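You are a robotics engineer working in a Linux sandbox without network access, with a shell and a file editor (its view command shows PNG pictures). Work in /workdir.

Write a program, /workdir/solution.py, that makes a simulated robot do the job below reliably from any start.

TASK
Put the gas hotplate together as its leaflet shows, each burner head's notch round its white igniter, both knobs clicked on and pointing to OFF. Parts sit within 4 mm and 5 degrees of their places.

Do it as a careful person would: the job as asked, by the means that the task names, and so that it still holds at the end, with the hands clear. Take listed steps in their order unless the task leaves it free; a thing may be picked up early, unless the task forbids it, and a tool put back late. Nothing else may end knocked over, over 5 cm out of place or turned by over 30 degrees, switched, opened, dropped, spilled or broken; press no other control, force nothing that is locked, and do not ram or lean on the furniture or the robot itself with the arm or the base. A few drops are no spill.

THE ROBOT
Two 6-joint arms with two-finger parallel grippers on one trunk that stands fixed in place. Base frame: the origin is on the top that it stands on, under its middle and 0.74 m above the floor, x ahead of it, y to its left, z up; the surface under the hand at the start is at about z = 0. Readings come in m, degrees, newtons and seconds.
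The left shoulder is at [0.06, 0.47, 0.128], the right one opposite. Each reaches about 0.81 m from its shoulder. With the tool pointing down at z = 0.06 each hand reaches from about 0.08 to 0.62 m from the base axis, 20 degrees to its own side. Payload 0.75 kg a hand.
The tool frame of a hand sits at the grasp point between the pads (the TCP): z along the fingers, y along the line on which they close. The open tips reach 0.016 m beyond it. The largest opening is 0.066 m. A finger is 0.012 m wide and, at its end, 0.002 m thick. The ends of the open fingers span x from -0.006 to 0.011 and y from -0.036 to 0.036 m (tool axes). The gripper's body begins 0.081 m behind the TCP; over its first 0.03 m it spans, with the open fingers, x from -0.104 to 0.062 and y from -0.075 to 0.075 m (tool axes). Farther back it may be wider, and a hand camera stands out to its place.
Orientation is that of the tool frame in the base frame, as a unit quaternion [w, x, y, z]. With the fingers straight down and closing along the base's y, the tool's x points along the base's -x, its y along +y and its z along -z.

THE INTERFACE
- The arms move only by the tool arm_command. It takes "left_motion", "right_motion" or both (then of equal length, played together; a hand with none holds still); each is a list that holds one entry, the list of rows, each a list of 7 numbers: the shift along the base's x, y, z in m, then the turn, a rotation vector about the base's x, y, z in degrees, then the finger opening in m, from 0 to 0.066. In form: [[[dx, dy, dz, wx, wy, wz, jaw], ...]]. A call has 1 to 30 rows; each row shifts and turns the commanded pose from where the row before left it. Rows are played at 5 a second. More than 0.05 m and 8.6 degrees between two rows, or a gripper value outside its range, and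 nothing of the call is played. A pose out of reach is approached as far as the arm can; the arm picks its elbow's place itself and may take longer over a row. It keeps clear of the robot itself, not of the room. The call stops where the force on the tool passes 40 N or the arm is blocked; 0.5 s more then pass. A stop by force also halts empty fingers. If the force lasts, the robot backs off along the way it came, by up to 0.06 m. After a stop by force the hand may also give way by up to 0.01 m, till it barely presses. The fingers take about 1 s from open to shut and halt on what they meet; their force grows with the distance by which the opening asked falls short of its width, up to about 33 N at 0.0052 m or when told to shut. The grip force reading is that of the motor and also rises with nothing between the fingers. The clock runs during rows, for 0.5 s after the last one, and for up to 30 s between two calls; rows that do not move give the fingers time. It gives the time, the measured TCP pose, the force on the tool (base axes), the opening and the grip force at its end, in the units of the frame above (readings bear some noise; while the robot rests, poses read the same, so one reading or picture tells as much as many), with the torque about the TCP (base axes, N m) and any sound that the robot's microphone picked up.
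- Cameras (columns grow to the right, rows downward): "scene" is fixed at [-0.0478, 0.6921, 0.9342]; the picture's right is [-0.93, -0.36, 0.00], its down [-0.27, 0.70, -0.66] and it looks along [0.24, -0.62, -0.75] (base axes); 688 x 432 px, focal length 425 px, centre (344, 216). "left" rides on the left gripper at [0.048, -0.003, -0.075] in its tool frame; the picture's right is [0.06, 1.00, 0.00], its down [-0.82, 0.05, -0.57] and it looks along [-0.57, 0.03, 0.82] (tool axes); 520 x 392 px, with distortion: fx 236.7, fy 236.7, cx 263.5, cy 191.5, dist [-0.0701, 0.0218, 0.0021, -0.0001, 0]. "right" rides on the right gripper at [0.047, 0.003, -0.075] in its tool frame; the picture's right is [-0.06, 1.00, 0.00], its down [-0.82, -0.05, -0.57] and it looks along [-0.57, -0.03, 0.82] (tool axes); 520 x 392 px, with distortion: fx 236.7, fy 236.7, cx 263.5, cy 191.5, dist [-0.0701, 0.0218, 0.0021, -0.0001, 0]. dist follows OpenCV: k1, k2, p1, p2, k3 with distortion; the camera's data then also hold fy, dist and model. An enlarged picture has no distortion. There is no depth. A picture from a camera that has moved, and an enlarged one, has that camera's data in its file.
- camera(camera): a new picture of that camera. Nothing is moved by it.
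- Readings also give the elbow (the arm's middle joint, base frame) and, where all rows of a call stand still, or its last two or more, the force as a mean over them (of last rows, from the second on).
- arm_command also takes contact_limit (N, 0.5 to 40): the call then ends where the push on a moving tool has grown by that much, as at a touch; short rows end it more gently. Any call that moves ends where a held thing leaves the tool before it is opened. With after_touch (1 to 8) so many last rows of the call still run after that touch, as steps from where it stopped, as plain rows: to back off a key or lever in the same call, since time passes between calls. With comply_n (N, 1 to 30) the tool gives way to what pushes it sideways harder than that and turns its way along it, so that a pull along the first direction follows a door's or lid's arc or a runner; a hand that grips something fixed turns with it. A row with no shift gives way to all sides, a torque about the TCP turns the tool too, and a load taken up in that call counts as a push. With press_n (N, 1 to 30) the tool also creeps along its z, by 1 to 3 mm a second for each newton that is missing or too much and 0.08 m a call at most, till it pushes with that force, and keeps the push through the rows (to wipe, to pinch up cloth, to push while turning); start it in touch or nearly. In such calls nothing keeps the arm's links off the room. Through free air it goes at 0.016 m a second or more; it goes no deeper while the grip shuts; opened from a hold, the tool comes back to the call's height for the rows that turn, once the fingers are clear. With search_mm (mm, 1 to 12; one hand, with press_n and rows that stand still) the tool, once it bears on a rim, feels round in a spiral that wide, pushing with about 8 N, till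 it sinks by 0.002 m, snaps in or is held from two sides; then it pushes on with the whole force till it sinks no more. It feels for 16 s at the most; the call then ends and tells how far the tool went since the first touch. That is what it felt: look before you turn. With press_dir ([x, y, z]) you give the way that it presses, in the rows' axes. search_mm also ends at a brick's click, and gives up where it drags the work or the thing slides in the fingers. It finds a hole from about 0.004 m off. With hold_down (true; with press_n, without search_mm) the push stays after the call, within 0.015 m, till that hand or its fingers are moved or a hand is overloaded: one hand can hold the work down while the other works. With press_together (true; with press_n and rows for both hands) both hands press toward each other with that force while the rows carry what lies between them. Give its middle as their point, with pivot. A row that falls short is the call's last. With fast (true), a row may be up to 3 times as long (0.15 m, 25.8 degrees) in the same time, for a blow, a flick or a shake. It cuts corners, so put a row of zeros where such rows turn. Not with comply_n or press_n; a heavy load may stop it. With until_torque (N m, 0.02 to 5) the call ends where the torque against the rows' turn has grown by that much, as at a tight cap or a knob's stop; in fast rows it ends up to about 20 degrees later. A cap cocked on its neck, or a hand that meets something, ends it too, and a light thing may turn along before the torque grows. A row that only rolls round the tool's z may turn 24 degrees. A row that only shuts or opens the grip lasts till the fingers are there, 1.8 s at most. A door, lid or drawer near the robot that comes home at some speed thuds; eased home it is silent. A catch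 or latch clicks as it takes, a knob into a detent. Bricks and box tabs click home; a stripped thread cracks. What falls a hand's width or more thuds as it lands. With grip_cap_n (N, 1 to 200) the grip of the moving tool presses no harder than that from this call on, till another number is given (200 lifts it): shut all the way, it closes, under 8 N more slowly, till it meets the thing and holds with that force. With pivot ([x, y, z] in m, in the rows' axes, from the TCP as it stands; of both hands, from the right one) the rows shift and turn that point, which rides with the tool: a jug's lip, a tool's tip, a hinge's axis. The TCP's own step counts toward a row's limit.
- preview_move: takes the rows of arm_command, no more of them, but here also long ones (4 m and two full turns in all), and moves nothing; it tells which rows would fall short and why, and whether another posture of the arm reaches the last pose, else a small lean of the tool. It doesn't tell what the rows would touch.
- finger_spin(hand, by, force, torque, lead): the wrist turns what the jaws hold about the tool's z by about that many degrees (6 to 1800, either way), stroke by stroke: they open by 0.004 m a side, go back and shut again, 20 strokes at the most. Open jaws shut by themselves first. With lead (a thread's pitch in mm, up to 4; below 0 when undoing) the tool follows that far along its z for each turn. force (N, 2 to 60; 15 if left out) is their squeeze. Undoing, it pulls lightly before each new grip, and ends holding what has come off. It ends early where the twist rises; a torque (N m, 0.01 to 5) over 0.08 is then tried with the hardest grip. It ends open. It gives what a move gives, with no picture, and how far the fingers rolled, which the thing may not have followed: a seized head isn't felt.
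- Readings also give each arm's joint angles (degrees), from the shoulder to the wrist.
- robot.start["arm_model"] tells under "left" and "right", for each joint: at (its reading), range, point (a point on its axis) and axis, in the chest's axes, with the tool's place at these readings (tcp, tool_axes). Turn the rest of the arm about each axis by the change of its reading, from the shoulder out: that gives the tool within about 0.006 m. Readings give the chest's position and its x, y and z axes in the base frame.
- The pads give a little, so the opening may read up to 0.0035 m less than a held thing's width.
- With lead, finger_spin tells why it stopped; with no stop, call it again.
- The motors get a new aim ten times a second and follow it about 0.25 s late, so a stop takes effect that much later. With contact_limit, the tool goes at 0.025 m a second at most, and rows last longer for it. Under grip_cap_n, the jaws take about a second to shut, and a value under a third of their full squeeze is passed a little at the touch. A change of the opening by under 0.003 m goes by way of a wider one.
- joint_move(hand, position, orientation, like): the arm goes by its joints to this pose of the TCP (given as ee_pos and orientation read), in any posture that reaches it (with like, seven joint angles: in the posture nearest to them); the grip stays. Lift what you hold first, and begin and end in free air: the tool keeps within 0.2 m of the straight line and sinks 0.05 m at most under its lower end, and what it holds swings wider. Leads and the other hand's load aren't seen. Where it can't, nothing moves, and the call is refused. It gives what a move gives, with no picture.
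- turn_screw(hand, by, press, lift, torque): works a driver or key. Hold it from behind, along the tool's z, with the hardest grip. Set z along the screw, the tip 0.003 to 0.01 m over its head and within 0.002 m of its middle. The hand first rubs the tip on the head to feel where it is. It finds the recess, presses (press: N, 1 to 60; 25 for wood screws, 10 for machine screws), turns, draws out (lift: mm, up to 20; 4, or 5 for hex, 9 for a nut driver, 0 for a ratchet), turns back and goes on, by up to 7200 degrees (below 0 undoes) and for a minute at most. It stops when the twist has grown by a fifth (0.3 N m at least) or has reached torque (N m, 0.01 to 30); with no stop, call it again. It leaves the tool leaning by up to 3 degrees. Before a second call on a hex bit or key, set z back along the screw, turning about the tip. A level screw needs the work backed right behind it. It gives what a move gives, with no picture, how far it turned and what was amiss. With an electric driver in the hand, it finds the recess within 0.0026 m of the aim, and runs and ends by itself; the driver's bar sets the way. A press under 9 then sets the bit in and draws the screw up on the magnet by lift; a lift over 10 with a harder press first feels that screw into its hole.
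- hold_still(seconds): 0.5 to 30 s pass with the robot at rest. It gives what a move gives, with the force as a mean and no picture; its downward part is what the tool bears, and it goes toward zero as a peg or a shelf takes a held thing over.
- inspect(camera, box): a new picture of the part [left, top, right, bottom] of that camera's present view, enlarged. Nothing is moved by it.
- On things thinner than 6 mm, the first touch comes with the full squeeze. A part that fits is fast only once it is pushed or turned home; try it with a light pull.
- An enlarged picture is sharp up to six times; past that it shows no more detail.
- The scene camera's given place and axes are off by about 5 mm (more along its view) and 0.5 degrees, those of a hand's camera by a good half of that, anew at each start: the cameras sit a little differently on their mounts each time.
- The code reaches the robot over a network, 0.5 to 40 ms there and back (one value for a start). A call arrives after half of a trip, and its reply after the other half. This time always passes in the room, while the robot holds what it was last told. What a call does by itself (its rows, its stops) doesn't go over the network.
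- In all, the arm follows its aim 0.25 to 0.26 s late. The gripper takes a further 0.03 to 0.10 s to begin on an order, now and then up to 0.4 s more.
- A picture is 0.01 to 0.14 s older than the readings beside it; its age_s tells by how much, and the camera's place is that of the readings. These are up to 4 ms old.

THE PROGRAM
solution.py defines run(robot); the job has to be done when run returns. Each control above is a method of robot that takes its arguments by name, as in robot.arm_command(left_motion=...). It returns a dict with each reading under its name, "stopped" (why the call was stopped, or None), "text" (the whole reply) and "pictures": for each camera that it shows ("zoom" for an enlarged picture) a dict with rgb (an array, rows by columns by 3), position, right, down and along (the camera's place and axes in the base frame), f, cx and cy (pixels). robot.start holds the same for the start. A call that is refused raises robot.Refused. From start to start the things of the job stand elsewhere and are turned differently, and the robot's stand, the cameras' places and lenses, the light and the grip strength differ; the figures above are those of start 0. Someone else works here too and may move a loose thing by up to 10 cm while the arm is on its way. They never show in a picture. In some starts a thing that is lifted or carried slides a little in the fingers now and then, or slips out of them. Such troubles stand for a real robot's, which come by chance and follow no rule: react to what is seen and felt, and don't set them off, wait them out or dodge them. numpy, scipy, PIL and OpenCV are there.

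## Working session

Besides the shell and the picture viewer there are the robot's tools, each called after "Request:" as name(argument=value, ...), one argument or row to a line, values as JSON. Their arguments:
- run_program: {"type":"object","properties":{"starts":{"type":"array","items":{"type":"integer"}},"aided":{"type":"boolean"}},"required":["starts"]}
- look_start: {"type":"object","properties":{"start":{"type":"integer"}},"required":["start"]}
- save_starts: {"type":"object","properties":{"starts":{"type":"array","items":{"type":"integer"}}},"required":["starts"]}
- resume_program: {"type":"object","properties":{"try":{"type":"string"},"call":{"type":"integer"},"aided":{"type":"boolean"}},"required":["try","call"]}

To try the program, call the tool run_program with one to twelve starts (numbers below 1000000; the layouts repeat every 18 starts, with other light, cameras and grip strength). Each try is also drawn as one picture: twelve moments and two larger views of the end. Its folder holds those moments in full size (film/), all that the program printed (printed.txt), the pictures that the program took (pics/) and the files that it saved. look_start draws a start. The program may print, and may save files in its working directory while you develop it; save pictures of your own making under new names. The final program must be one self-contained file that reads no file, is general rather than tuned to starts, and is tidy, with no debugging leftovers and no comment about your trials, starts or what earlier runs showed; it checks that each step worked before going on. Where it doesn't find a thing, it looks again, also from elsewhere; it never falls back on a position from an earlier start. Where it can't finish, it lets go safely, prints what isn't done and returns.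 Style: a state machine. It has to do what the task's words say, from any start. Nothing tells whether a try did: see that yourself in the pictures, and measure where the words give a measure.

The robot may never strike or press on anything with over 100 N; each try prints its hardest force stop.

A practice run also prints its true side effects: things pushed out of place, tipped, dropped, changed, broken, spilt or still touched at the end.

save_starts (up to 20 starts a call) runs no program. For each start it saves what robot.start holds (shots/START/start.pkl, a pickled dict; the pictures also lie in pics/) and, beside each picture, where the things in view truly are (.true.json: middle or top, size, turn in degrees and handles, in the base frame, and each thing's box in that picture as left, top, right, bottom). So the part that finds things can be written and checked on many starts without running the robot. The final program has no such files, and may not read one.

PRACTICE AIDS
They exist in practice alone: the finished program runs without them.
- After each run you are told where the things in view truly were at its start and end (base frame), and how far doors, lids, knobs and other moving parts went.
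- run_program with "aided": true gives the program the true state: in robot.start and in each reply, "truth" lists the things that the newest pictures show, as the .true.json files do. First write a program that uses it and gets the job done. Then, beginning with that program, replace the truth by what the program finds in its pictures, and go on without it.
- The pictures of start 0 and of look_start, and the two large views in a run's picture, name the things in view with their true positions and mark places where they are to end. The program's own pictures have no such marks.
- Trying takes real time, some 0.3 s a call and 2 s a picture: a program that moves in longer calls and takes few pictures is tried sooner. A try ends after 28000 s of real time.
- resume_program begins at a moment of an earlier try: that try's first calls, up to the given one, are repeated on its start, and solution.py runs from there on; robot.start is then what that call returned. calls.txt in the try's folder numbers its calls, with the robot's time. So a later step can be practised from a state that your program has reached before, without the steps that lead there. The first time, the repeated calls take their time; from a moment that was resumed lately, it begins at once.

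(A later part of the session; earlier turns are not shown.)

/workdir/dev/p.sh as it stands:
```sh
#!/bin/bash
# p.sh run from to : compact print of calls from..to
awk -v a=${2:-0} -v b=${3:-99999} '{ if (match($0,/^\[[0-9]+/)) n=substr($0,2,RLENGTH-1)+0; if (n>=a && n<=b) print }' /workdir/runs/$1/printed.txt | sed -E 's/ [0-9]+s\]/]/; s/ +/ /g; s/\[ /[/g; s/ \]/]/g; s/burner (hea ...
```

```bash
cd /workdir && W=230 dev/p.sh 023_start122 540 720 | head -120
```

```text
[541] bearings True sup 0.84 957 [-0.96 0.24 0.55 -0.12 -0.16 -0.03]
[542] meas head sup 0.88 313 at [317.8 125.2 61.2] yaw 0.9 tilt 0.2 d [-0.1 -0.1 -0.5 -0.1 0.1 -0.2] | T [-2.2 1.2 -0.8] yaw -0.1 tilt 0
[543] meas pan sup 0.91 282 at [318.8 126. 52.9] yaw -14.9 tilt 0.4 d [-0. 0.2 0. -0.4 -0.4 0.] | T [-2.2 2. -0.1] yaw 0.0 tilt 0
[546] bearings True sup 0.68 739 [-0.45 0.42 0.35 -0.06 -0.03 -0.02]
[547] meas pan sup 0.96 337 at [318.2 -50.6 52.5] yaw 30.1 tilt 0.2 d [-0.9 2.5 -0.4 0.1 -0.3 -0.] | T [-1.8 1.4 -0.5] yaw 0.0 tilt 0
[549] bearings True sup 0.74 902 [1.1 0.36 -0.13 -0.15 0.06 -0.06]
[550] meas pan sup 0.91 312 at [318.3 -50.7 52.7] yaw 30.1 tilt 0.2 d [-0.9 2.5 -0.2 -0.2 -0. -0.] | T [-1.7 1.3 -0.3] yaw 0.0 tilt 0
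[553] bearings True sup 0.64 780 [-0.67 -1. -0.13 0.05 -0.02 0.07]
[554] meas pan sup 0.95 336 at [318.2 -50.5 52.6] yaw 30.1 tilt 0.1 d [-0.9 2.6 -0.3 0. 0. 0.] | T [-1.8 1.5 -0.4] yaw 0.0 tilt 0
[554] CHOOSE
[555] plate moved False sup 0.81 738 [0.03 -0.11 0.28 -0.09 -0.15 -0.01]
[555] APPROACH head right burner -1 from [101. 72. -1.] to [318. -51. 62.] cost 4.75 lean 0 yaws 107 45
[559] meas head sup 0.92 312 at [101. 72. -0.6] yaw 62.2 tilt 0.1 d [-0.4 0.3 0.6 -0. 0.1 0.1] | T [-3. 2. -0.6] yaw 0.2 tilt 0
[564] meas head sup 0.93 311 at [100.9 71.9 -0.5] yaw 62.1 tilt 0.1 d [-0.1 -0.1 0.1 0. -0.1 -0.1] | T [-3.1 1.9 -0.5] yaw 0.1 tilt 0
[569] meas head sup 0.93 304 at [101. 72. -0.4] yaw 62.2 tilt 0.1 d [0. 0.1 0.1 0. -0.1 0.] | T [-3.1 2. -0.4] yaw 0.2 tilt 0
[569] GRASP
[576] lower 13.0/2 12.0/2 9.2/2 7.1/2 5.6/2 3.1/1 -0.2/1 stray 1.43
[583] rise 0.0/2 2.5/-2 4.1/-2 6.7/-2 16.4/-3 23.6/-3 stray 2.18
[584] load head True sup 0.91 0.91 1 at [100.4 72.6 23.6] d [0.3 -1. 0.4 0.1 -0. 0.1] | T [-2.7 1.5 -0.4] yaw 0.3 tilt 1
[584] grip vs plan [-0.6 0.5 -0.8 -0.4 -0. -0.2] gap 37.4
[584] CARRY
[588] ALIGN
[590] load head True sup 0.91 0.91 1 at [317.2 -50.1 107.2] d [0.1 0.1 0. 0.2 0.1 -0.] | T [-2.8 1.9 -0.8] yaw 0.0 tilt 0
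[590] grip vs plan [-0.5 0.5 -0.9 -0.2 0.1 -0.1] gap 37.4
[590] bearings True sup 0.78 503 [2.19 -3.37 0.42 0.47 0.13 -0.82]
[596] load head True sup 0.92 0.92 1 at [317.3 -48.8 93.1] d [-0. -0. -0. -0.1 -0.1 0.] | T [-0.7 -1.7 0.1] yaw -0.8 tilt 1
[596] grip vs plan [-0.5 0.5 -0.8 -0.3 0. -0.2] gap 37.4
[596] bearings True sup 0.8 489 [0.17 -0.3 -0.11 0.19 0.01 -0.12]
[601] load head True sup 0.92 0.92 1 at [316.3 -49.7 83.4] d [-0. 0. 0. 0.1 0.1 -0.1] | T [-0.7 -1.7 -0.6] yaw -0.7 tilt 1
[601] grip vs plan [-0.5 0.4 -0.8 -0.2 -0.1 -0.1] gap 37.4
[601] bearings True sup 0.84 476 [0.29 0.04 0.23 -0.05 0. -0.04]
[601] miss [1.51 -1.58 -21.92 -0.16 -0.22 -0.12] gap 37.4
[601] INSERT
[617] lower 24.4/-2 23.1/1 22.5/1 21.4/1 19.8/2 19.3/8 stray 1.78
[623] lower 19.3/2 19.2/8 stray 0.2
[623] miss [0.19 0.68 -15.29 0.08 0.15 0.41] gap 37.4
[623] WITHDRAW
[627] rise 0.0/2 3.8/-3 8.0/-4 16.3/-4 21.5/-4 stray 0.91
[627] ALIGN
[629] load head True sup 0.94 0.94 1 at [316.9 -49.4 98.3] d [0. 0.1 -0. 0.2 -0.2 0.] | T [-1.2 -1.5 0.3] yaw -1.1 tilt 1
[629] grip vs plan [-0.4 0.4 -0.8 -0.2 0.2 -0.1] gap 37.4
[629] bearings True sup 0.8 486 [-0.06 -0.15 0.02 0.16 -0.01 -0.12]
[635] load head True sup 0.92 0.92 1 at [316. -50.3 93.1] d [0. -0.1 0. -0.1 -0. 0.1] | T [-1. -1.3 0.1] yaw -0.9 tilt 0
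[635] grip vs plan [-0.5 0.5 -0.8 -0.3 0.2 -0.1] gap 37.4
[635] bearings True sup 0.79 484 [-0.17 0.02 -0.22 0.08 0.02 0.26]
[640] load head True sup 0.92 0.92 1 at [316.6 -49.7 82.] d [-0. -0. -0. -0. 0.1 -0.] | T [-1.4 -1.8 -0.] yaw -0.9 tilt 0
[640] grip vs plan [-0.5 0.5 -0.8 -0.3 0.1 -0.1] gap 37.4
[640] bearings True sup 0.83 471 [0.12 0.02 0.13 -0.15 -0.01 -0.14]
[640] miss [1.35 -1.52 -20.4 -0.28 -0.01 0.18] gap 37.4
[640] INSERT
[655] lower 23.4/-2 22.8/1 21.5/1 19.2/3 19.1/12 stray 1.69
[664] lower 19.4/-0 19.3/2 19.2/5 19.2/9 stray 0.58
[664] miss [-1.3 -0.9 -15.31 -0.05 0.2 0.04] gap 37.4
[664] WITHDRAW
[668] rise 0.0/1 2.5/-2 5.5/-3 10.3/-4 19.6/-4 stray 0.78
[668] ALIGN
[670] load head True sup 0.92 0.92 1 at [318.4 -48.1 96.6] d [0.1 0. 0. 0.1 -0.2 0.1] | T [-0.7 -2.2 -0.4] yaw -0.9 tilt 1
[670] grip vs plan [-0.4 0.5 -0.9 -0.4 0.3 -0.1] gap 37.4
[670] bearings True sup 0.81 479 [-0.1 -0.03 0.01 0.11 0. 0.14]
[675] load head True sup 0.92 0.92 1 at [316.9 -48.9 92.4] d [-0. -0. 0. 0. 0.1 -0.] | T [-1.1 -2. -0.6] yaw -0.7 tilt 0
[675] grip vs plan [-0.4 0.5 -0.9 -0.3 0.3 -0.1] gap 37.4
[675] bearings True sup 0.82 485 [-0.11 -0.18 0.08 0.05 0.02 -0.04]
[681] load head True sup 0.95 0.95 1 at [317.2 -49.5 82.5] d [-0. 0. -0. 0. 0. 0.] | T [-0.9 -1.6 -0.5] yaw -0.8 tilt 1
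[681] grip vs plan [-0.4 0.5 -0.9 -0.3 0.3 -0.1] gap 37.4
[681] bearings True sup 0.83 471 [0.2 0.17 0.2 -0.15 -0.02 -0.13]
[681] miss [0.69 -1.88 -20.95 -0.4 0.53 0.06] gap 37.4
[681] INSERT
[693] lower 23.8/0 23.2/1 21.2/1 19.3/2 19.3/9 stray 0.36
[698] lower 19.3/5 19.3/8 19.4/11 stray 0.28
[698] miss [-0.49 0.35 -15.44 -0.38 0.24 0.27] gap 37.4
[698] WITHDRAW
[702] rise 0.0/5 3.1/-3 6.0/-4 10.3/-4 22.6/-2 stray 1.2
[702] ALIGN
[704] load head True sup 0.94 0.94 1 at [317.6 -49.8 99.7] d [-0. 0. -0. 0.1 -0. -0.1] | T [-0.5 -2. -0.3] yaw -0.6 tilt 0
[704] grip vs plan [-0.4 0.4 -0.8 -0.2 0.4 -0.] gap 37.4
[704] bearings True sup 0.79 484 [-0.1 0.07 -0.27 0.14 0.03 -0.07]
[708] load head True sup 0.93 0.93 1 at [316.8 -50.5 92.1] d [0. -0.1 0. -0.1 -0. 0.1] | T [-1.3 -1.6 0.1] yaw -0.8 tilt 0
[708] grip vs plan [-0.4 0.5 -0.8 -0.3 0.3 -0.1] gap 37.4
[708] bearings True sup 0.82 490 [-0.03 -0.4 0.02 0.02 -0.01 0.26]
[713] load head True sup 0.94 0.94 1 at [316.9 -49.6 83.1] d [-0. 0. 0. 0.1 0. -0.] | T [-1.1 -1.7 0.1] yaw -0.8 tilt 1
[713] grip vs plan [-0.4 0.5 -0.9 -0.2 0.3 -0.1] gap 37.4
[713] bearings True sup 0.84 475 [-0.01 0.42 0.14 -0.16 -0.01 -0.21]
[713] miss [1.16 -2.02 -21.57 -0.34 0.12 0.16] gap 37.4
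[713] INSERT
```

```bash
cd /workdir && cat src/h_bench.py
```

```text
# --------------------------------------------------------------------------
# What is known of the worktop
# --------------------------------------------------------------------------

AHEAD = [60, 0, 460, 300]    # the part of a hand's picture that the fingers leave fairly free


@dataclass(eq=False)
class Part:
    kind: Kind
    frame: np.ndarray
    burner: int = 0    # 1 or -1 once it sits on the left or the right burner

    @property
    def lies_flat(self):
        """Whether it lies level on the worktop."""
        return self.frame[2, 3] < 8 and tilt_of(self.frame) < 5


class Bench:
    """The hotplate, the leaflet, the parts, and the cameras' ways of finding them."""

    def __init__(self, robot):
        self.robot = robot
        self.arms = [Arm(robot, side) for side in ("left", "right")]
        self.lens = robot.start["pictures"]["scene"]
        self.scene_frame = camera_frame(self.lens)
        self.plate = self.leaflet = None
        self.parts = []
        self.hints = []      # (kind, place) at which a lacking part may be
        self.mishaps = []    # poses of the tool at which something went wrong

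    def scene(self, points=None):
        """The scene camera's view, enlarged on some points."""
        box = box_round(View(self.lens, self.scene_frame), points)
        picture = self.robot.inspect(camera="scene", box=box)["pictures"]["zoom"]
        view = View(picture, self.scene_frame)
        for arm in self.arms:
            view.hide(arm.hulls(), np.eye(4))
        return view

    def clearance(self, points, but=None):
        """How far the points stay from everything but the worktop and one part."""
        things = [(part.kind.shape, part.frame) for part in self.parts if part is not but]
        things += [(PLATE, self.plate), (LEAFLET, self.leaflet)]
        distances = [shape.solid(*apply(inv(frame), points).T).min()
                     for shape, frame in things if frame is not None]
        return min([stand_clearance(points), *distances])

    def travel(self, arm, goal, load=None):
        """Takes the hand over a pose by the lowest way that keeps it and its load clear."""
        cargo = apply(arm.grip, load.kind.shape.points) if load else [FINGERTIP]
        points = np.vstack([hand_points(arm.gap), cargo])
        start, ways = arm.tool, []
        for level in (45, 70, 95, 110, 125, 160, 200):
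            ends = [raised(end, max(level - apply(end, points)[:, 2].min(), 0))
                    for end in (start, goal)]
            for radius in (None, 480, 400, 300):
                way = [arm.drawn_in(end, np.inf) for end in ends]
                way[1:1] = [arm.drawn_in(end, radius) for end in ends if radius]
                if min(map(arm.room, way)) < 2:
                    continue
                path = arm.route(way, 25)[len(arm.route(way[:1], 25)) - 1:]
                swept = np.array([apply(arm.tool_at(joints), points) for joints in path])
                ways.append((min(self.clearance(swept, load),
                                 shoulder_clearance(swept[:, -len(cargo):]) + 12), way))
                if ways[-1][0] > 18:
                    break
            if ways and ways[-1][0] > 18:
                break
        if not ways or max(clear for clear, _ in ways) < 3:
            raise Trouble("no clear way for the hand")
        best = max(clear for clear, _ in ways)
        way = next(way for clear, way in ways if clear > min(best - 2, 18))
        for _ in range(4):
            if way[0][2, 3] - arm.tool[2, 3] > 5:
                arm.move(way[0])
        arm.move(*way[1:], speed=22 if load else 40)

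    def draw_out(self, arm, load):
        """Draws a part that lies under an arm's shoulder clear of it, so that it can be lifted."""
        cargo = apply(load.frame, load.kind.shape.points)
        points = np.vstack([apply(arm.tool, hand_points(arm.gap)), cargo])
        least = min(self.clearance(points, load), 4)
        shifts = [turn(z=angle) @ (length, 0, 0)
                  for length in range(0, 45, 8) for angle in range(0, 360, 20)]
        shifts.sort(key=lambda shift: norm(shift) / 20 - min(shoulder_clearance(cargo + shift), 12))
        shift = next(shift for shift in shifts if least <= self.clearance(
            np.array([points + shift / 2, points + shift]), load) + 0.1)
        if norm(shift) and load.lies_flat:
            arm.rise(3)
            arm.move(pose(shift) @ arm.tool, speed=8)
            load.frame = pose(shift) @ load.frame

    @staticmethod
    def station(arm, angle, radius, height, pitch):
        """A pose given round the arm's shoulder, the angle counting toward the other arm."""
        rot = turn(z=-np.sign(arm.shoulder[1]) * angle)
        return pose(np.r_[arm.shoulder[:2], height] + rot @ (radius, 0, 0),
                    rot @ turn(y=-pitch) @ TOOL_DOWN)

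    def park(self, arm):
        """Takes the hand up and over to its own side."""
        arm.fix = np.eye(4)
        rest = self.station(arm, -22, 340, 190, 0)
        if norm(between(arm.tool, rest)) > 30:
            self.travel(arm, rest)

    def call_on(self, arm):
        """Gives an arm the worktop to itself, and opens its hand."""
        for other in self.arms:
            if other is not arm:
                self.park(other)
        arm.fix, arm.jaw = np.eye(4), arm.OPEN

    def nearest_arms(self, point):
        return sorted(self.arms, key=lambda arm: norm(point[:2] - arm.shoulder[:2]))

    def lookouts(self):
        """Ways to look at the middle of the worktop: the scene camera, then each hand's."""
        yield self.scene
        for arm in self.arms:
            self.call_on(arm)
            self.travel(arm, self.station(arm, 60, 300, 300, 15))
            yield arm.look

    def hotplate(self):
        """The shape of the hotplate with the parts that sit on it."""
        return joined(PLATE, [(part.kind.shape, inv(self.plate) @ part.frame)
                              for part in self.parts if part.burner])

    def find_plate(self, look):
        """Searches a camera's view for the hotplate; tells whether it is found."""
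        overhead = Overhead.of_worktop(look(), grain=3.5)
        for _, guess in overhead.search(PLATE_PLAN, PLATE_HEIGHT, range(0, 360, 2), 0.15, 2):
            fit = Fit([look(apply(guess, 1.08 * PLATE.hulls[0]))], self.hotplate(), guess,
                      (20, 20, 15, 3, 3, 5), slack=5)
            if fit.support > 0.5 and fit.count > 200:
                self.move_plate(pose((*fit.frame[:2, 3], PLATE_HEIGHT), turn(z=yaw_of(fit.frame))))
                return True
        return False

    def move_plate(self, frame):
        for part in self.parts:
            if part.burner:
                part.frame = frame @ inv(self.plate) @ part.frame
        self.plate = frame

    def plate_has_moved(self):
        view, shape = self.scene(apply(self.plate, 1.1 * PLATE.hulls[0])), self.hotplate()
        fit = Fit([view], shape, self.plate, (10, 10, 1, 0.3, 0.3, 2), slack=4)
        shift = norm(between(self.plate, fit.frame)[:2])
        return fit.count > 250 and (fit.support < 0.4 or shift > 9)

    def find_leaflet(self, look):
        """Looks for the board behind the hotplate, so as to keep the hands off it."""
        view = look(apply(self.plate, block((80, 400), (-380, 380), (-62, 210))))
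        view.hide(PLATE.hulls, self.plate)
        starts = []
        for x, y, yaw in block((130, 190), (-100, 0, 100), range(-9, 10, 3)):
            guess = self.plate @ pose((x, y, -PLATE_HEIGHT), turn(z=yaw))
            start, score = view.slide(LEAFLET, guess, 70)
            middle = apply(start, (76, 0, 132))
            shift = view.on_level(view.project(middle), 132)[0] - middle
            starts.append((score, pose(shift) @ start))
        starts.sort(key=lambda entry: -entry[0])
        fit = max((Fit([view], LEAFLET, start, (50, 50, 0.3, 0.03, 0.03, 8), slack=10)
                   for _, start in starts[:8]), key=lambda fit: fit.support)
        if fit.support > 0.45:
            self.leaflet = fit.frame
        return fit.support > 0.45

    def sight_fingers(self, arm):
        """Corrects the camera's place on the hand by where it sees the fingertips."""
        shifts = []
        for opening in (66, 45, 30):
            arm.set_jaw(opening)
            fingers = finger_shape(arm.gap)
            view = arm.look(apply(arm.tool, block((-8, 18), (-42, 42), (-8, 18))))
            view.frame = arm.given_mount
            view.hidden[:] = 0
            view.smooth = np.minimum(view.smooth, 230) / 5
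            starts = [view.slide(fingers, pose(depth * view.frame[:3, 2]), 8)[0]
                      for depth in (-4, 0, 4)]
            fit = max((Fit([view], fingers, np.eye(4), (4, 4, 4, 0.1, 0.1, 0.3), start=start)
                       for start in starts), key=lambda fit: fit.support)
            if fit.support > 0.6:
                shifts.append(between(np.eye(4), fit.frame))
        arm.set_jaw(arm.OPEN)
        if shifts:
            arm.mount = inv(moved(np.eye(4), np.median(shifts, axis=0))) @ arm.given_mount
        return bool(shifts)

    def aim(self, arm, target, distance, yaw, pitch):
        """Points a hand's camera at a place, if it can; yaw counts from straight out."""
        rot = turn(z=arm.outward(target) + yaw) @ turn(y=-pitch) @ TOOL_DOWN
        camera = pose(rot=rot) @ arm.mount
        goal = arm.drawn_in(pose(target - distance * camera[:3, 2] - camera[:3, 3], rot), np.inf)
        if arm.room(goal) < 2 or self.clearance(apply(goal, hand_points(arm.OPEN))) < 35:
            return False
        self.travel(arm, goal)
        return True

    def sight_plate(self, arm):
        """Views the hotplate from several postures; gives (arm, joints, hotplate in camera)."""
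        side = np.sign(apply(inv(self.plate), arm.shoulder)[1])
        sightings, fingers_seen = [], False
        self.call_on(arm)
        for x, y, distance, yaw, pitch in (
                (-30, 30, 230, 50, -5), (-60, 0, 190, 55, -5), (-30, 60, 200, -70, -10),
                (-40, 60, 270, -10, 15), (-30, 80, 180, 0, -20), (-30, 70, 200, 120, -10),
                (-40, 70, 220, 80, 12)):
            if not self.aim(arm, apply(self.plate, (x, side * y, 0)), distance, side * yaw, pitch):
                continue
            fingers_seen = fingers_seen or self.sight_fingers(arm)
            view = arm.look(box=AHEAD)
            fits = []
            for twist in (-4, 0, 4):
                start = view.slide(PLATE, self.plate @ pose(rot=turn(z=twist)), 45)[0]
                fits.append(Fit([view], PLATE, start, (20, 20, 20, 6, 6, 6), slack=5))
            fit = max(fits, key=lambda fit: fit.support)
            if fit.support > 0.6 and fit.count > 200:
                sightings.append((arm, arm.joints, inv(view.frame) @ fit.frame))
        self.park(arm)
        return sightings if fingers_seen else []

    def calibrate(self, sightings):
        """Solves for the joint offsets and the hotplate's pose; gives the mean miss in mm."""
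        def unpack(values):
            plate = moved(self.plate, np.r_[values[:2], 0, 0, 0, values[2]])
            own = dict(zip(self.arms, values[3:].reshape(2, 12)))
            return (plate, {arm: own[arm][:6] for arm in own},
                    {arm: moved(np.eye(4), own[arm][6:]) @ arm.mount for arm in own})

        def misses(values):
            plate, offsets, mounts = unpack(values)
            return np.array([
                between(plate, arm.chain.forward(joints + offsets[arm])[0] @ mounts[arm] @ seen)
                for arm, joints, seen in sightings])

        spread = np.r_[15, 15, 2, np.tile([2, 0.7, 0.7, 4, 4, 5, 0.2, 0.2, 0.2, 0.3, 0.3, 0.2], 2)]
        noise = np.array([0.5, 0.5, 0.5, 0.15, 0.15, 0.15])
        values = least_squares(lambda v: np.r_[(misses(v) / noise).ravel(), v / spread],
                               np.zeros(len(spread)), loss="soft_l1", f_scale=2).x
        miss = norm(misses(values)[:, :3], axis=1).mean()
        plate, offsets, mounts = unpack(values)
        self.move_plate(plate)
        for arm in self.arms:
            arm.offsets, arm.mount = offsets[arm], mounts[arm]
        return miss

    def correct_scene_camera(self):
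        """Shifts and turns the scene camera so that it sees the hotplate where it is."""
        view, shape = self.scene(apply(self.plate, 1.15 * PLATE.hulls[0])), self.hotplate()
        start = view.slide(shape, self.plate, 35)[0]
        fit = Fit([view], shape, start, (20, 20, 15, 3, 3, 5), slack=5)

        def misses(step):
            placed = moved(self.scene_frame, step) @ inv(self.scene_frame) @ fit.frame
            return np.r_[between(self.plate, placed) / (1, 1, 1, 0.3, 0.3, 0.1),
                         step / (6, 6, 6, 0.5, 0.5, 0.5)]

        if fit.support > 0.5:
            self.scene_frame = moved(self.scene_frame, least_squares(misses, np.zeros(6)).x)

    def lacking(self):
        return [kind for kind in LEAFLET_ORDER if sum(p.kind is kind for p in self.parts) < 2]

    def taken(self, kind, frame):
        """Whether something known is already where this part would be."""
        middle = apply(frame, (0, 0, kind.height / 2))
        fixtures = [(PLATE, self.plate)] + [(LEAFLET, self.leaflet)] * (self.leaflet is not None)
        if any(shape.solid(*apply(inv(place), middle)) < 3 for shape, place in fixtures):
            return True
        if any(norm(middle[:2] - arm.shoulder[:2]) < 90 for arm in self.arms):
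            return True
        return any(norm(middle[:2] - part.frame[:2, 3]) < 0.6 * max(kind.radius, part.kind.radius)
                   for part in self.parts)

    def rests(self, kind, frame, within):
        """Whether a new part at this pose would lie on something, neither afloat nor sunk in."""
        if any(part.kind is kind and norm(part.frame[:3, 3] - frame[:3, 3]) < kind.height
               for part in self.parts):
            return False
        points = apply(frame, kind.shape.points)
        lowest, clear = points[:, 2].min(), self.clearance(points)
        on_worktop = abs(lowest) < within + 4 and clear > -within
        return on_worktop or (0 < lowest < 110 and abs(clear) < within)

    def add(self, kind, frame):
        self.parts.append(Part(kind, frame))
        self.hints = [(hinted, place) for hinted, place in self.hints
                      if hinted is not kind or norm(place[:2] - frame[:2, 3]) > 60]

    def forget(self, part, place):
        """Takes a part for lost, to be looked for near a place."""
        if part in self.parts:
            self.parts.remove(part)
            self.hints.insert(0, (part.kind, place))

    def spot(self, arm):
        """Adds the parts that a hand sees lying on the worktop, each checked in a close view."""
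        view = arm.look()
        view.hide(PLATE.hulls, self.plate)
        overhead = Overhead.of_worktop(view, grain=1.25)
        for kind in (PAN, GRATE, KNOB, HEAD, CAP):
            if kind not in self.lacking():
                continue
            yaws = range(0, 90, 3) if kind is GRATE else (0,)
            for _, guess in overhead.search(kind.plan, 0, yaws, 0.25, 4):
                if kind not in self.lacking() or self.taken(kind, guess):
                    continue
                if (redness(view, guess) > 0.5) != (kind is KNOB):
                    continue
                close = arm.look(around(kind, guess, 20))
                fit = measure(close, kind, guess, 8, LYING, turned=True)
                if self.taken(kind, fit.frame):
                    continue
                if believable(close, kind, fit):
                    self.add(kind, fit.frame)
                elif fit.support > 0.75 and fit.count > 60:
                    self.hints.append((kind, fit.frame[:3, 3]))

    def spot_askew(self, arm, kind, near, reach=110):
        """Adds a part that a hand sees near a place, lying on or against something."""
        view = arm.look(drum(reach + kind.radius, 0, 90, near[:2]))
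        guesses = []
        for guess in search_askew(view, kind, near, reach):
            if len(guesses) < 30 and self.rests(kind, guess, within=14):
                if sum(norm(guess[:3, 3] - other[:3, 3]) < 15 for other in guesses) < 6:
                    guesses.append(guess)
        fits = [measure(view, kind, guess, 5, LOOSE, turned=True) for guess in guesses]
        fits = [fit for fit in fits if fit.support > 0.5 and self.rests(kind, fit.frame, within=7)]
        for fit in sorted(fits, key=lambda fit: -fit.support * min(fit.count, 120))[:3]:
            close = arm.look(around(kind, fit.frame, 15))
            guess = measure(close, kind, fit.frame, 3, LOOSE, turned=True).frame
            fit = measure_tipped(close, kind, guess, 3, guess)
            if believable(close, kind, fit) and self.rests(kind, fit.frame, within=5):
                self.add(kind, fit.frame)
                return

    def sweep(self, arm, stations):
        """Looks down on the worktop from some stations, as long as a part is lacking."""
        for station in stations:
            if self.lacking():
                self.call_on(arm)
                self.travel(arm, self.station(arm, *station))
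                self.spot(arm)

    def circle_round(self, place, distance):
        """Takes the nearer hand's camera to up to three sides of a place, yielding at each."""
        arm, sides = self.nearest_arms(place)[0], 0
        self.call_on(arm)
        side = np.sign(arm.shoulder[1])
        for yaw, pitch in ((0, -15), (110, -10), (-70, -10), (55, -5), (-120, -15), (0, 12)):
            if sides < 3 and self.aim(arm, place, distance, side * yaw, pitch):
                sides += 1
                yield arm

    def follow_hints(self):
        """Looks closely at the places where a lacking part may be."""
        for _ in range(8):
            self.hints = [hint for hint in self.hints if hint[0] in self.lacking()]
            if not self.hints:
                return
            (kind, place), known = self.hints.pop(0), len(self.parts)
            for arm in self.circle_round(np.r_[place[:2], 40], 240):
                self.spot(arm)
                if len(self.parts) == known:
                    self.spot_askew(arm, kind, place)
                if len(self.parts) > known:
                    break
            self.hints = [(hinted, other) for hinted, other in self.hints
                          if hinted is not kind or norm(other[:2] - place[:2]) > 40]

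    def seated(self, kind, burner):
        return next((p for p in self.parts if p.kind is kind and p.burner == burner), None)

    def seat(self, kind, burner):
        """The pose in which a part belongs; a cap goes by its head."""
        seat = self.plate @ pose((kind.seat[0], burner * BURNER_Y, kind.seat[1]))
        if kind is CAP and self.seated(HEAD, burner):
            seat[:2, 3] = apply(self.seated(HEAD, burner).frame, (0, 0, HEAD.height))[:2]
        return seat

    def take_bearings(self, arm, views):
        """Corrects the arm by where the hotplate shows in its views; tells whether it does."""
        shape = self.hotplate()
        starts = (self.plate, views[0].slide(shape, self.plate, 12)[0])
        fit = max((Fit(views, shape, self.plate, (5, 5, 5, 0.1, 0.1, 0.5), start=start)
                   for start in starts), key=lambda fit: fit.support)
        if fit.support < 0.5 or fit.count < 60:
            return False
        arm.fix = self.plate @ inv(fit.frame) @ arm.fix
        return True

    def misplaced(self, burner):
        """The parts of a burner that most views of it do not show in their places."""
        parts = [self.seated(kind, burner) for kind in reversed(LEAFLET_ORDER)]
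        votes = {part: 0 for part in parts if part}
        middle = apply(self.plate, (-20, burner * BURNER_Y, 10))
        for arm in self.circle_round(middle, 190) if votes else ():
            if not self.take_bearings(arm, [arm.look(box=AHEAD)]):
                continue
            for count, part in enumerate(votes):
                view = arm.look(around(part.kind, part.frame, 8))
                for above in list(votes)[:count]:
                    view.hide(above.kind.shape.hulls, above.frame, margin=0.5)
                fit = measure(view, part.kind, part.frame, 2, (2, 2, 1, 1, 1, 3))
                if fit.count > 50:
                    right = in_place(part.kind, fit.frame, self.seat(part.kind, burner), 3.8)
                    votes[part] += 1 if right and fit.support > 0.5 else -1
        return [part for part, vote in votes.items() if vote < 0]
```

```bash
cd /workdir && W=230 dev/p.sh 023_start122 0 545 | grep -n -E "calib|pan|CHECK|VERIFY|bearings|off target|RELEASE" | sed -n 1,120p | cut -c1-200
```

```text
4:[49] calib 14 miss 0.68 plate [317.93 36.76 64. 0. 0. 0.11] (array([0.2, 0.4, 0.3, -1.6, 0.8, 1.5]), array([0.4, 1.3, 2.8, -0.2, 0.1, -0.])) (array([-0.4, -0. , -0.1, 1.1, 1. , -4.5]), array([3.7, 2
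7:[54] meas pan sup 0.97 362 at [246.4 367.3 -1.7] yaw 0.0 tilt 0.6 d [0.6 -0.2 -1.7 0.5 0.4 -0.] | T [-4.5 6.2 -1.7] yaw 0.0 tilt 0
8:[54] ADD pan [246.4 367.3 -1.7] tilt 1 | T [-4.5 6.2 -1.7] yaw 0.0 tilt 0
9:[55] meas pan sup 0.88 172 at [395.9 338.3 -2.8] yaw 0.0 tilt 0.6 d [10.1 -5.5 -2.8 0.4 0.5 -0.] | T [-5. 7.2 -2.8] yaw 0.0 tilt 0
10:[55] ADD pan [395.9 338.3 -2.8] tilt 1 | T [-5. 7.2 -2.8] yaw 0.0 tilt 0
34:[90] APPROACH pan left burner 1 from [246. 367. -2.] to [318. 125. 53.] cost 3.06 lean 0 yaws 135 120
35:[94] meas pan sup 0.95 310 at [248.5 362.5 -0.4] yaw -0.0 tilt 0.1 d [2.1 -4.8 1.4 -0.4 -0.3 0.] | T [-2.5 1.5 -0.4] yaw 0.0 tilt 0
36:[99] meas pan sup 0.95 293 at [248.3 361.9 -0.7] yaw -0.0 tilt 0.1 d [-0.2 -0.7 -0.3 -0. 0.1 0.] | T [-2.7 0.9 -0.7] yaw 0.0 tilt 0
37:[104] meas pan sup 0.96 226 at [248.3 361.5 -0.9] yaw -0.0 tilt 0.2 d [-0. -0.4 -0.2 -0. 0.2 0.] | T [-2.7 0.5 -0.9] yaw 0.0 tilt 0
41:[123] load pan True sup 0.92 0.92 1 at [244.8 363.8 22.2] d [-3.7 1.6 -1.2 -0.4 0.3 0.] | T [-3.1 0.8 -0.8] yaw 0.0 tilt 1
45:[127] load pan True sup 0.94 0.94 1 at [317.9 125.5 108.4] d [-0.1 -0. 0. 0. 0.1 0.] | T [-2. 1.5 -0.6] yaw 0.0 tilt 1
47:[127] bearings True sup 0.88 444 [0.47 -0.15 0.81 0.01 0.14 0.07]
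48:[132] load pan True sup 0.95 0.95 1 at [318. 125.6 93.8] d [-0. -0. 0. -0.1 0. -0.] | T [-2. 1.6 -0.2] yaw 0.0 tilt 0
50:[132] bearings True sup 0.9 430 [0.29 0.12 -0.24 0.01 0.05 0.03]
51:[136] load pan True sup 0.96 0.96 1 at [318.5 125.1 83.6] d [-0. -0. 0.1 -0.1 0. -0.] | T [-2.4 1.1 -0.4] yaw 0.0 tilt 0
53:[136] bearings True sup 0.91 407 [0.24 0.3 0.22 0.01 0.03 0.05]
58:[159] RELEASE
60:[166] VERIFY
61:[168] bearings True sup 0.91 404 [-0.69 -0.54 -0.3 0.02 -0.06 -0.13]
62:[169] meas pan sup 0.96 309 at [318.8 125.8 52.9] yaw -14.9 tilt 0.2 d [1. 1.1 -0.1 0. 0.2 -0.] | T [-2.2 1.8 -0.1] yaw 0.0 tilt 0
63:[169] off target [1. 1.1 -0.1 0. 0.2 -0.] seated 1
66:[170] APPROACH pan left burner -1 from [396. 338. -3.] to [318. -51. 53.] cost 3.39 lean 0 yaws 165 -165
67:[173] meas pan sup 0.95 309 at [397. 335.4 -3.4] yaw 0.0 tilt 0.5 d [1.1 -2.9 -0.6 0.1 -0.4 -0.] | T [-4. 4.3 -3.4] yaw 0.0 tilt 0
68:[178] meas pan sup 0.95 263 at [397.2 334.7 -3.4] yaw 0.0 tilt 0.4 d [0.2 -0.7 -0. 0.4 0.1 -0.] | T [-3.8 3.6 -3.4] yaw 0.0 tilt 0
69:[183] meas pan sup 0.94 179 at [397.1 334.5 -3.4] yaw 0.0 tilt 0.5 d [-0.1 -0.2 -0. 0.4 0.2 0.] | T [-3.9 3.4 -3.4] yaw 0.0 tilt 0
73:[197] load pan True sup 0.93 0.93 1 at [397.6 335.9 20.7] d [0.4 1.4 -0.6 0.8 -0. 0.] | T [-3.4 2.8 -3.3] yaw 0.0 tilt 0
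77:[202] load pan True sup 0.93 0.93 1 at [317.8 -52.6 111.4] d [-0.1 -0. -0.3 0.1 0.1 -0.] | T [-2.2 1.4 -0.6] yaw 0.0 tilt 0
79:[202] bearings True sup 0.81 537 [0.76 -0.44 0.38 0.05 -0.05 -0.03]
80:[206] load pan True sup 0.93 0.93 1 at [318.6 -51.2 91.8] d [0. 0. -0. 0. 0.1 -0.] | T [-1.4 1.7 -0.2] yaw 0.0 tilt 0
82:[206] bearings True sup 0.79 450 [-0.03 0.03 0.03 -0.02 0.1 0.03]
83:[213] load pan True sup 0.93 0.93 1 at [318.5 -51.1 82.4] d [-0. 0. -0. 0. 0.1 -0.] | T [-1.5 0.8 -0.6] yaw 0.0 tilt 0
85:[213] bearings True sup 0.81 390 [0.22 0.11 0.31 -0.07 0.04 -0.]
90:[240] RELEASE
92:[248] VERIFY
93:[250] bearings True sup 0.88 288 [-0.25 -0.43 -0.26 -0.02 0.01 -0.02]
94:[251] meas pan sup 0.96 285 at [319.1 -53.1 52.9] yaw 30.1 tilt 0.1 d [1. -1.9 -0.1 0. 0.1 0.] | T [-1.8 1.8 -0.1] yaw 0.0 tilt 0
95:[251] off target [1. -1.9 -0.1 0. 0.1 0.] seated -1
98:[252] CHECK
99:[254] bearings True sup 0.86 792 [-0.29 -1.17 1. 0.09 -0.01 -0.02]
100:[255] meas pan sup 0.95 325 at [318.7 125.9 52.8] yaw -14.9 tilt 0.1 d [-0.1 0.1 -0.1 -0.1 -0.3 0.] | T [-2.3 1.9 -0.2] yaw 0.0 tilt 0
101:[257] bearings True sup 0.93 853 [0.47 0.7 -0.48 -0.1 -0.05 0.12]
102:[258] meas pan sup 0.94 342 at [318.8 125.9 52.6] yaw -14.9 tilt 0.2 d [-0. 0.1 -0.3 0.2 -0.2 -0.] | T [-2.2 1.9 -0.4] yaw 0.0 tilt 0
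103:[261] bearings True sup 0.89 747 [-0.87 -0.25 0.65 0.1 -0.05 -0.13]
104:[262] meas pan sup 0.93 321 at [318.7 126. 52.8] yaw -14.9 tilt 0.0 d [-0.1 0.2 -0.1 -0. -0.2 -0.] | T [-2.3 2. -0.2] yaw 0.0 tilt 0
105:[265] bearings True sup 0.89 733 [-0.27 0.23 0.22 -0.01 -0.06 -0.03]
106:[266] meas pan sup 0.97 338 at [319.2 -53.2 52.6] yaw 30.1 tilt 0.2 d [0. -0.1 -0.4 0.1 -0.3 -0.] | T [-1.9 1.8 -0.4] yaw 0.0 tilt 0
107:[268] bearings True sup 0.85 857 [1.1 0.5 0.11 -0.09 0.1 -0.05]
108:[269] meas pan sup 0.91 319 at [319.1 -53.1 52.8] yaw 30.1 tilt 0.2 d [-0. 0.1 -0.2 -0.1 0.1 -0.] | T [-1.8 1.9 -0.2] yaw 0.0 tilt 0
109:[272] bearings True sup 0.86 779 [-0.65 -1.4 -0.08 0.08 -0. 0.06]
110:[273] meas pan sup 0.96 335 at [319.2 -53.1 52.7] yaw 30.1 tilt 0.2 d [0.1 0. -0.2 0.1 0. 0.] | T [-1.8 1.9 -0.3] yaw 0.0 tilt 0
126:[308] bearings True sup 0.87 714 [-0.04 0.06 1.09 0.02 -0.13 0.03]
129:[315] bearings True sup 0.86 655 [-0.07 0.06 0.1 0.03 -0.08 0.04]
132:[320] bearings True sup 0.88 601 [0.32 -0.01 0.1 0.01 0. 0.]
137:[339] RELEASE
139:[346] VERIFY
140:[348] bearings True sup 0.87 551 [-0.4 -0.52 -0.33 0.02 -0.04 -0.07]
142:[349] off target [0.2 0.5 -0. -0.1 -0.2 0.9] seated 1
159:[398] RELEASE
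161:[405] VERIFY
163:[407] off target [1.2 -0. 0.5 0.1 -0.2 -0.3] seated 0
199:[515] RELEASE
202:[525] VERIFY
204:[527] off target [-0.6 1.8 -1.2 0.1 -0.1 2.] seated 0
207:[528] CHECK
208:[532] bearings True sup 0.86 994 [-0.28 0.03 0.77 -0.5 0.01 0.08]
210:[534] meas pan sup 0.95 285 at [318.6 125.9 52.9] yaw -14.9 tilt 0.8 d [-0.2 0.1 0. -0.8 -0.3 0.] | T [-2.4 2. -0.1] yaw 0.0 tilt 0
211:[536] bearings True sup 0.85 1062 [0.3 -0.15 -1.03 0.41 -0.1 -0.02]
213:[538] meas pan sup 0.95 311 at [318.7 125.8 52.5] yaw -14.9 tilt 0.2 d [-0. 0. -0.4 0.1 -0.3 -0.] | T [-2.3 1.8 -0.5] yaw 0.0 tilt 0
214:[541] bearings True sup 0.84 957 [-0.96 0.24 0.55 -0.12 -0.16 -0.03]
216:[543] meas pan sup 0.91 282 at [318.8 126. 52.9] yaw -14.9 tilt 0.4 d [-0. 0.2 0. -0.4 -0.4 0.] | T [-2.2 2. -0.1] yaw 0.0 tilt 0
```

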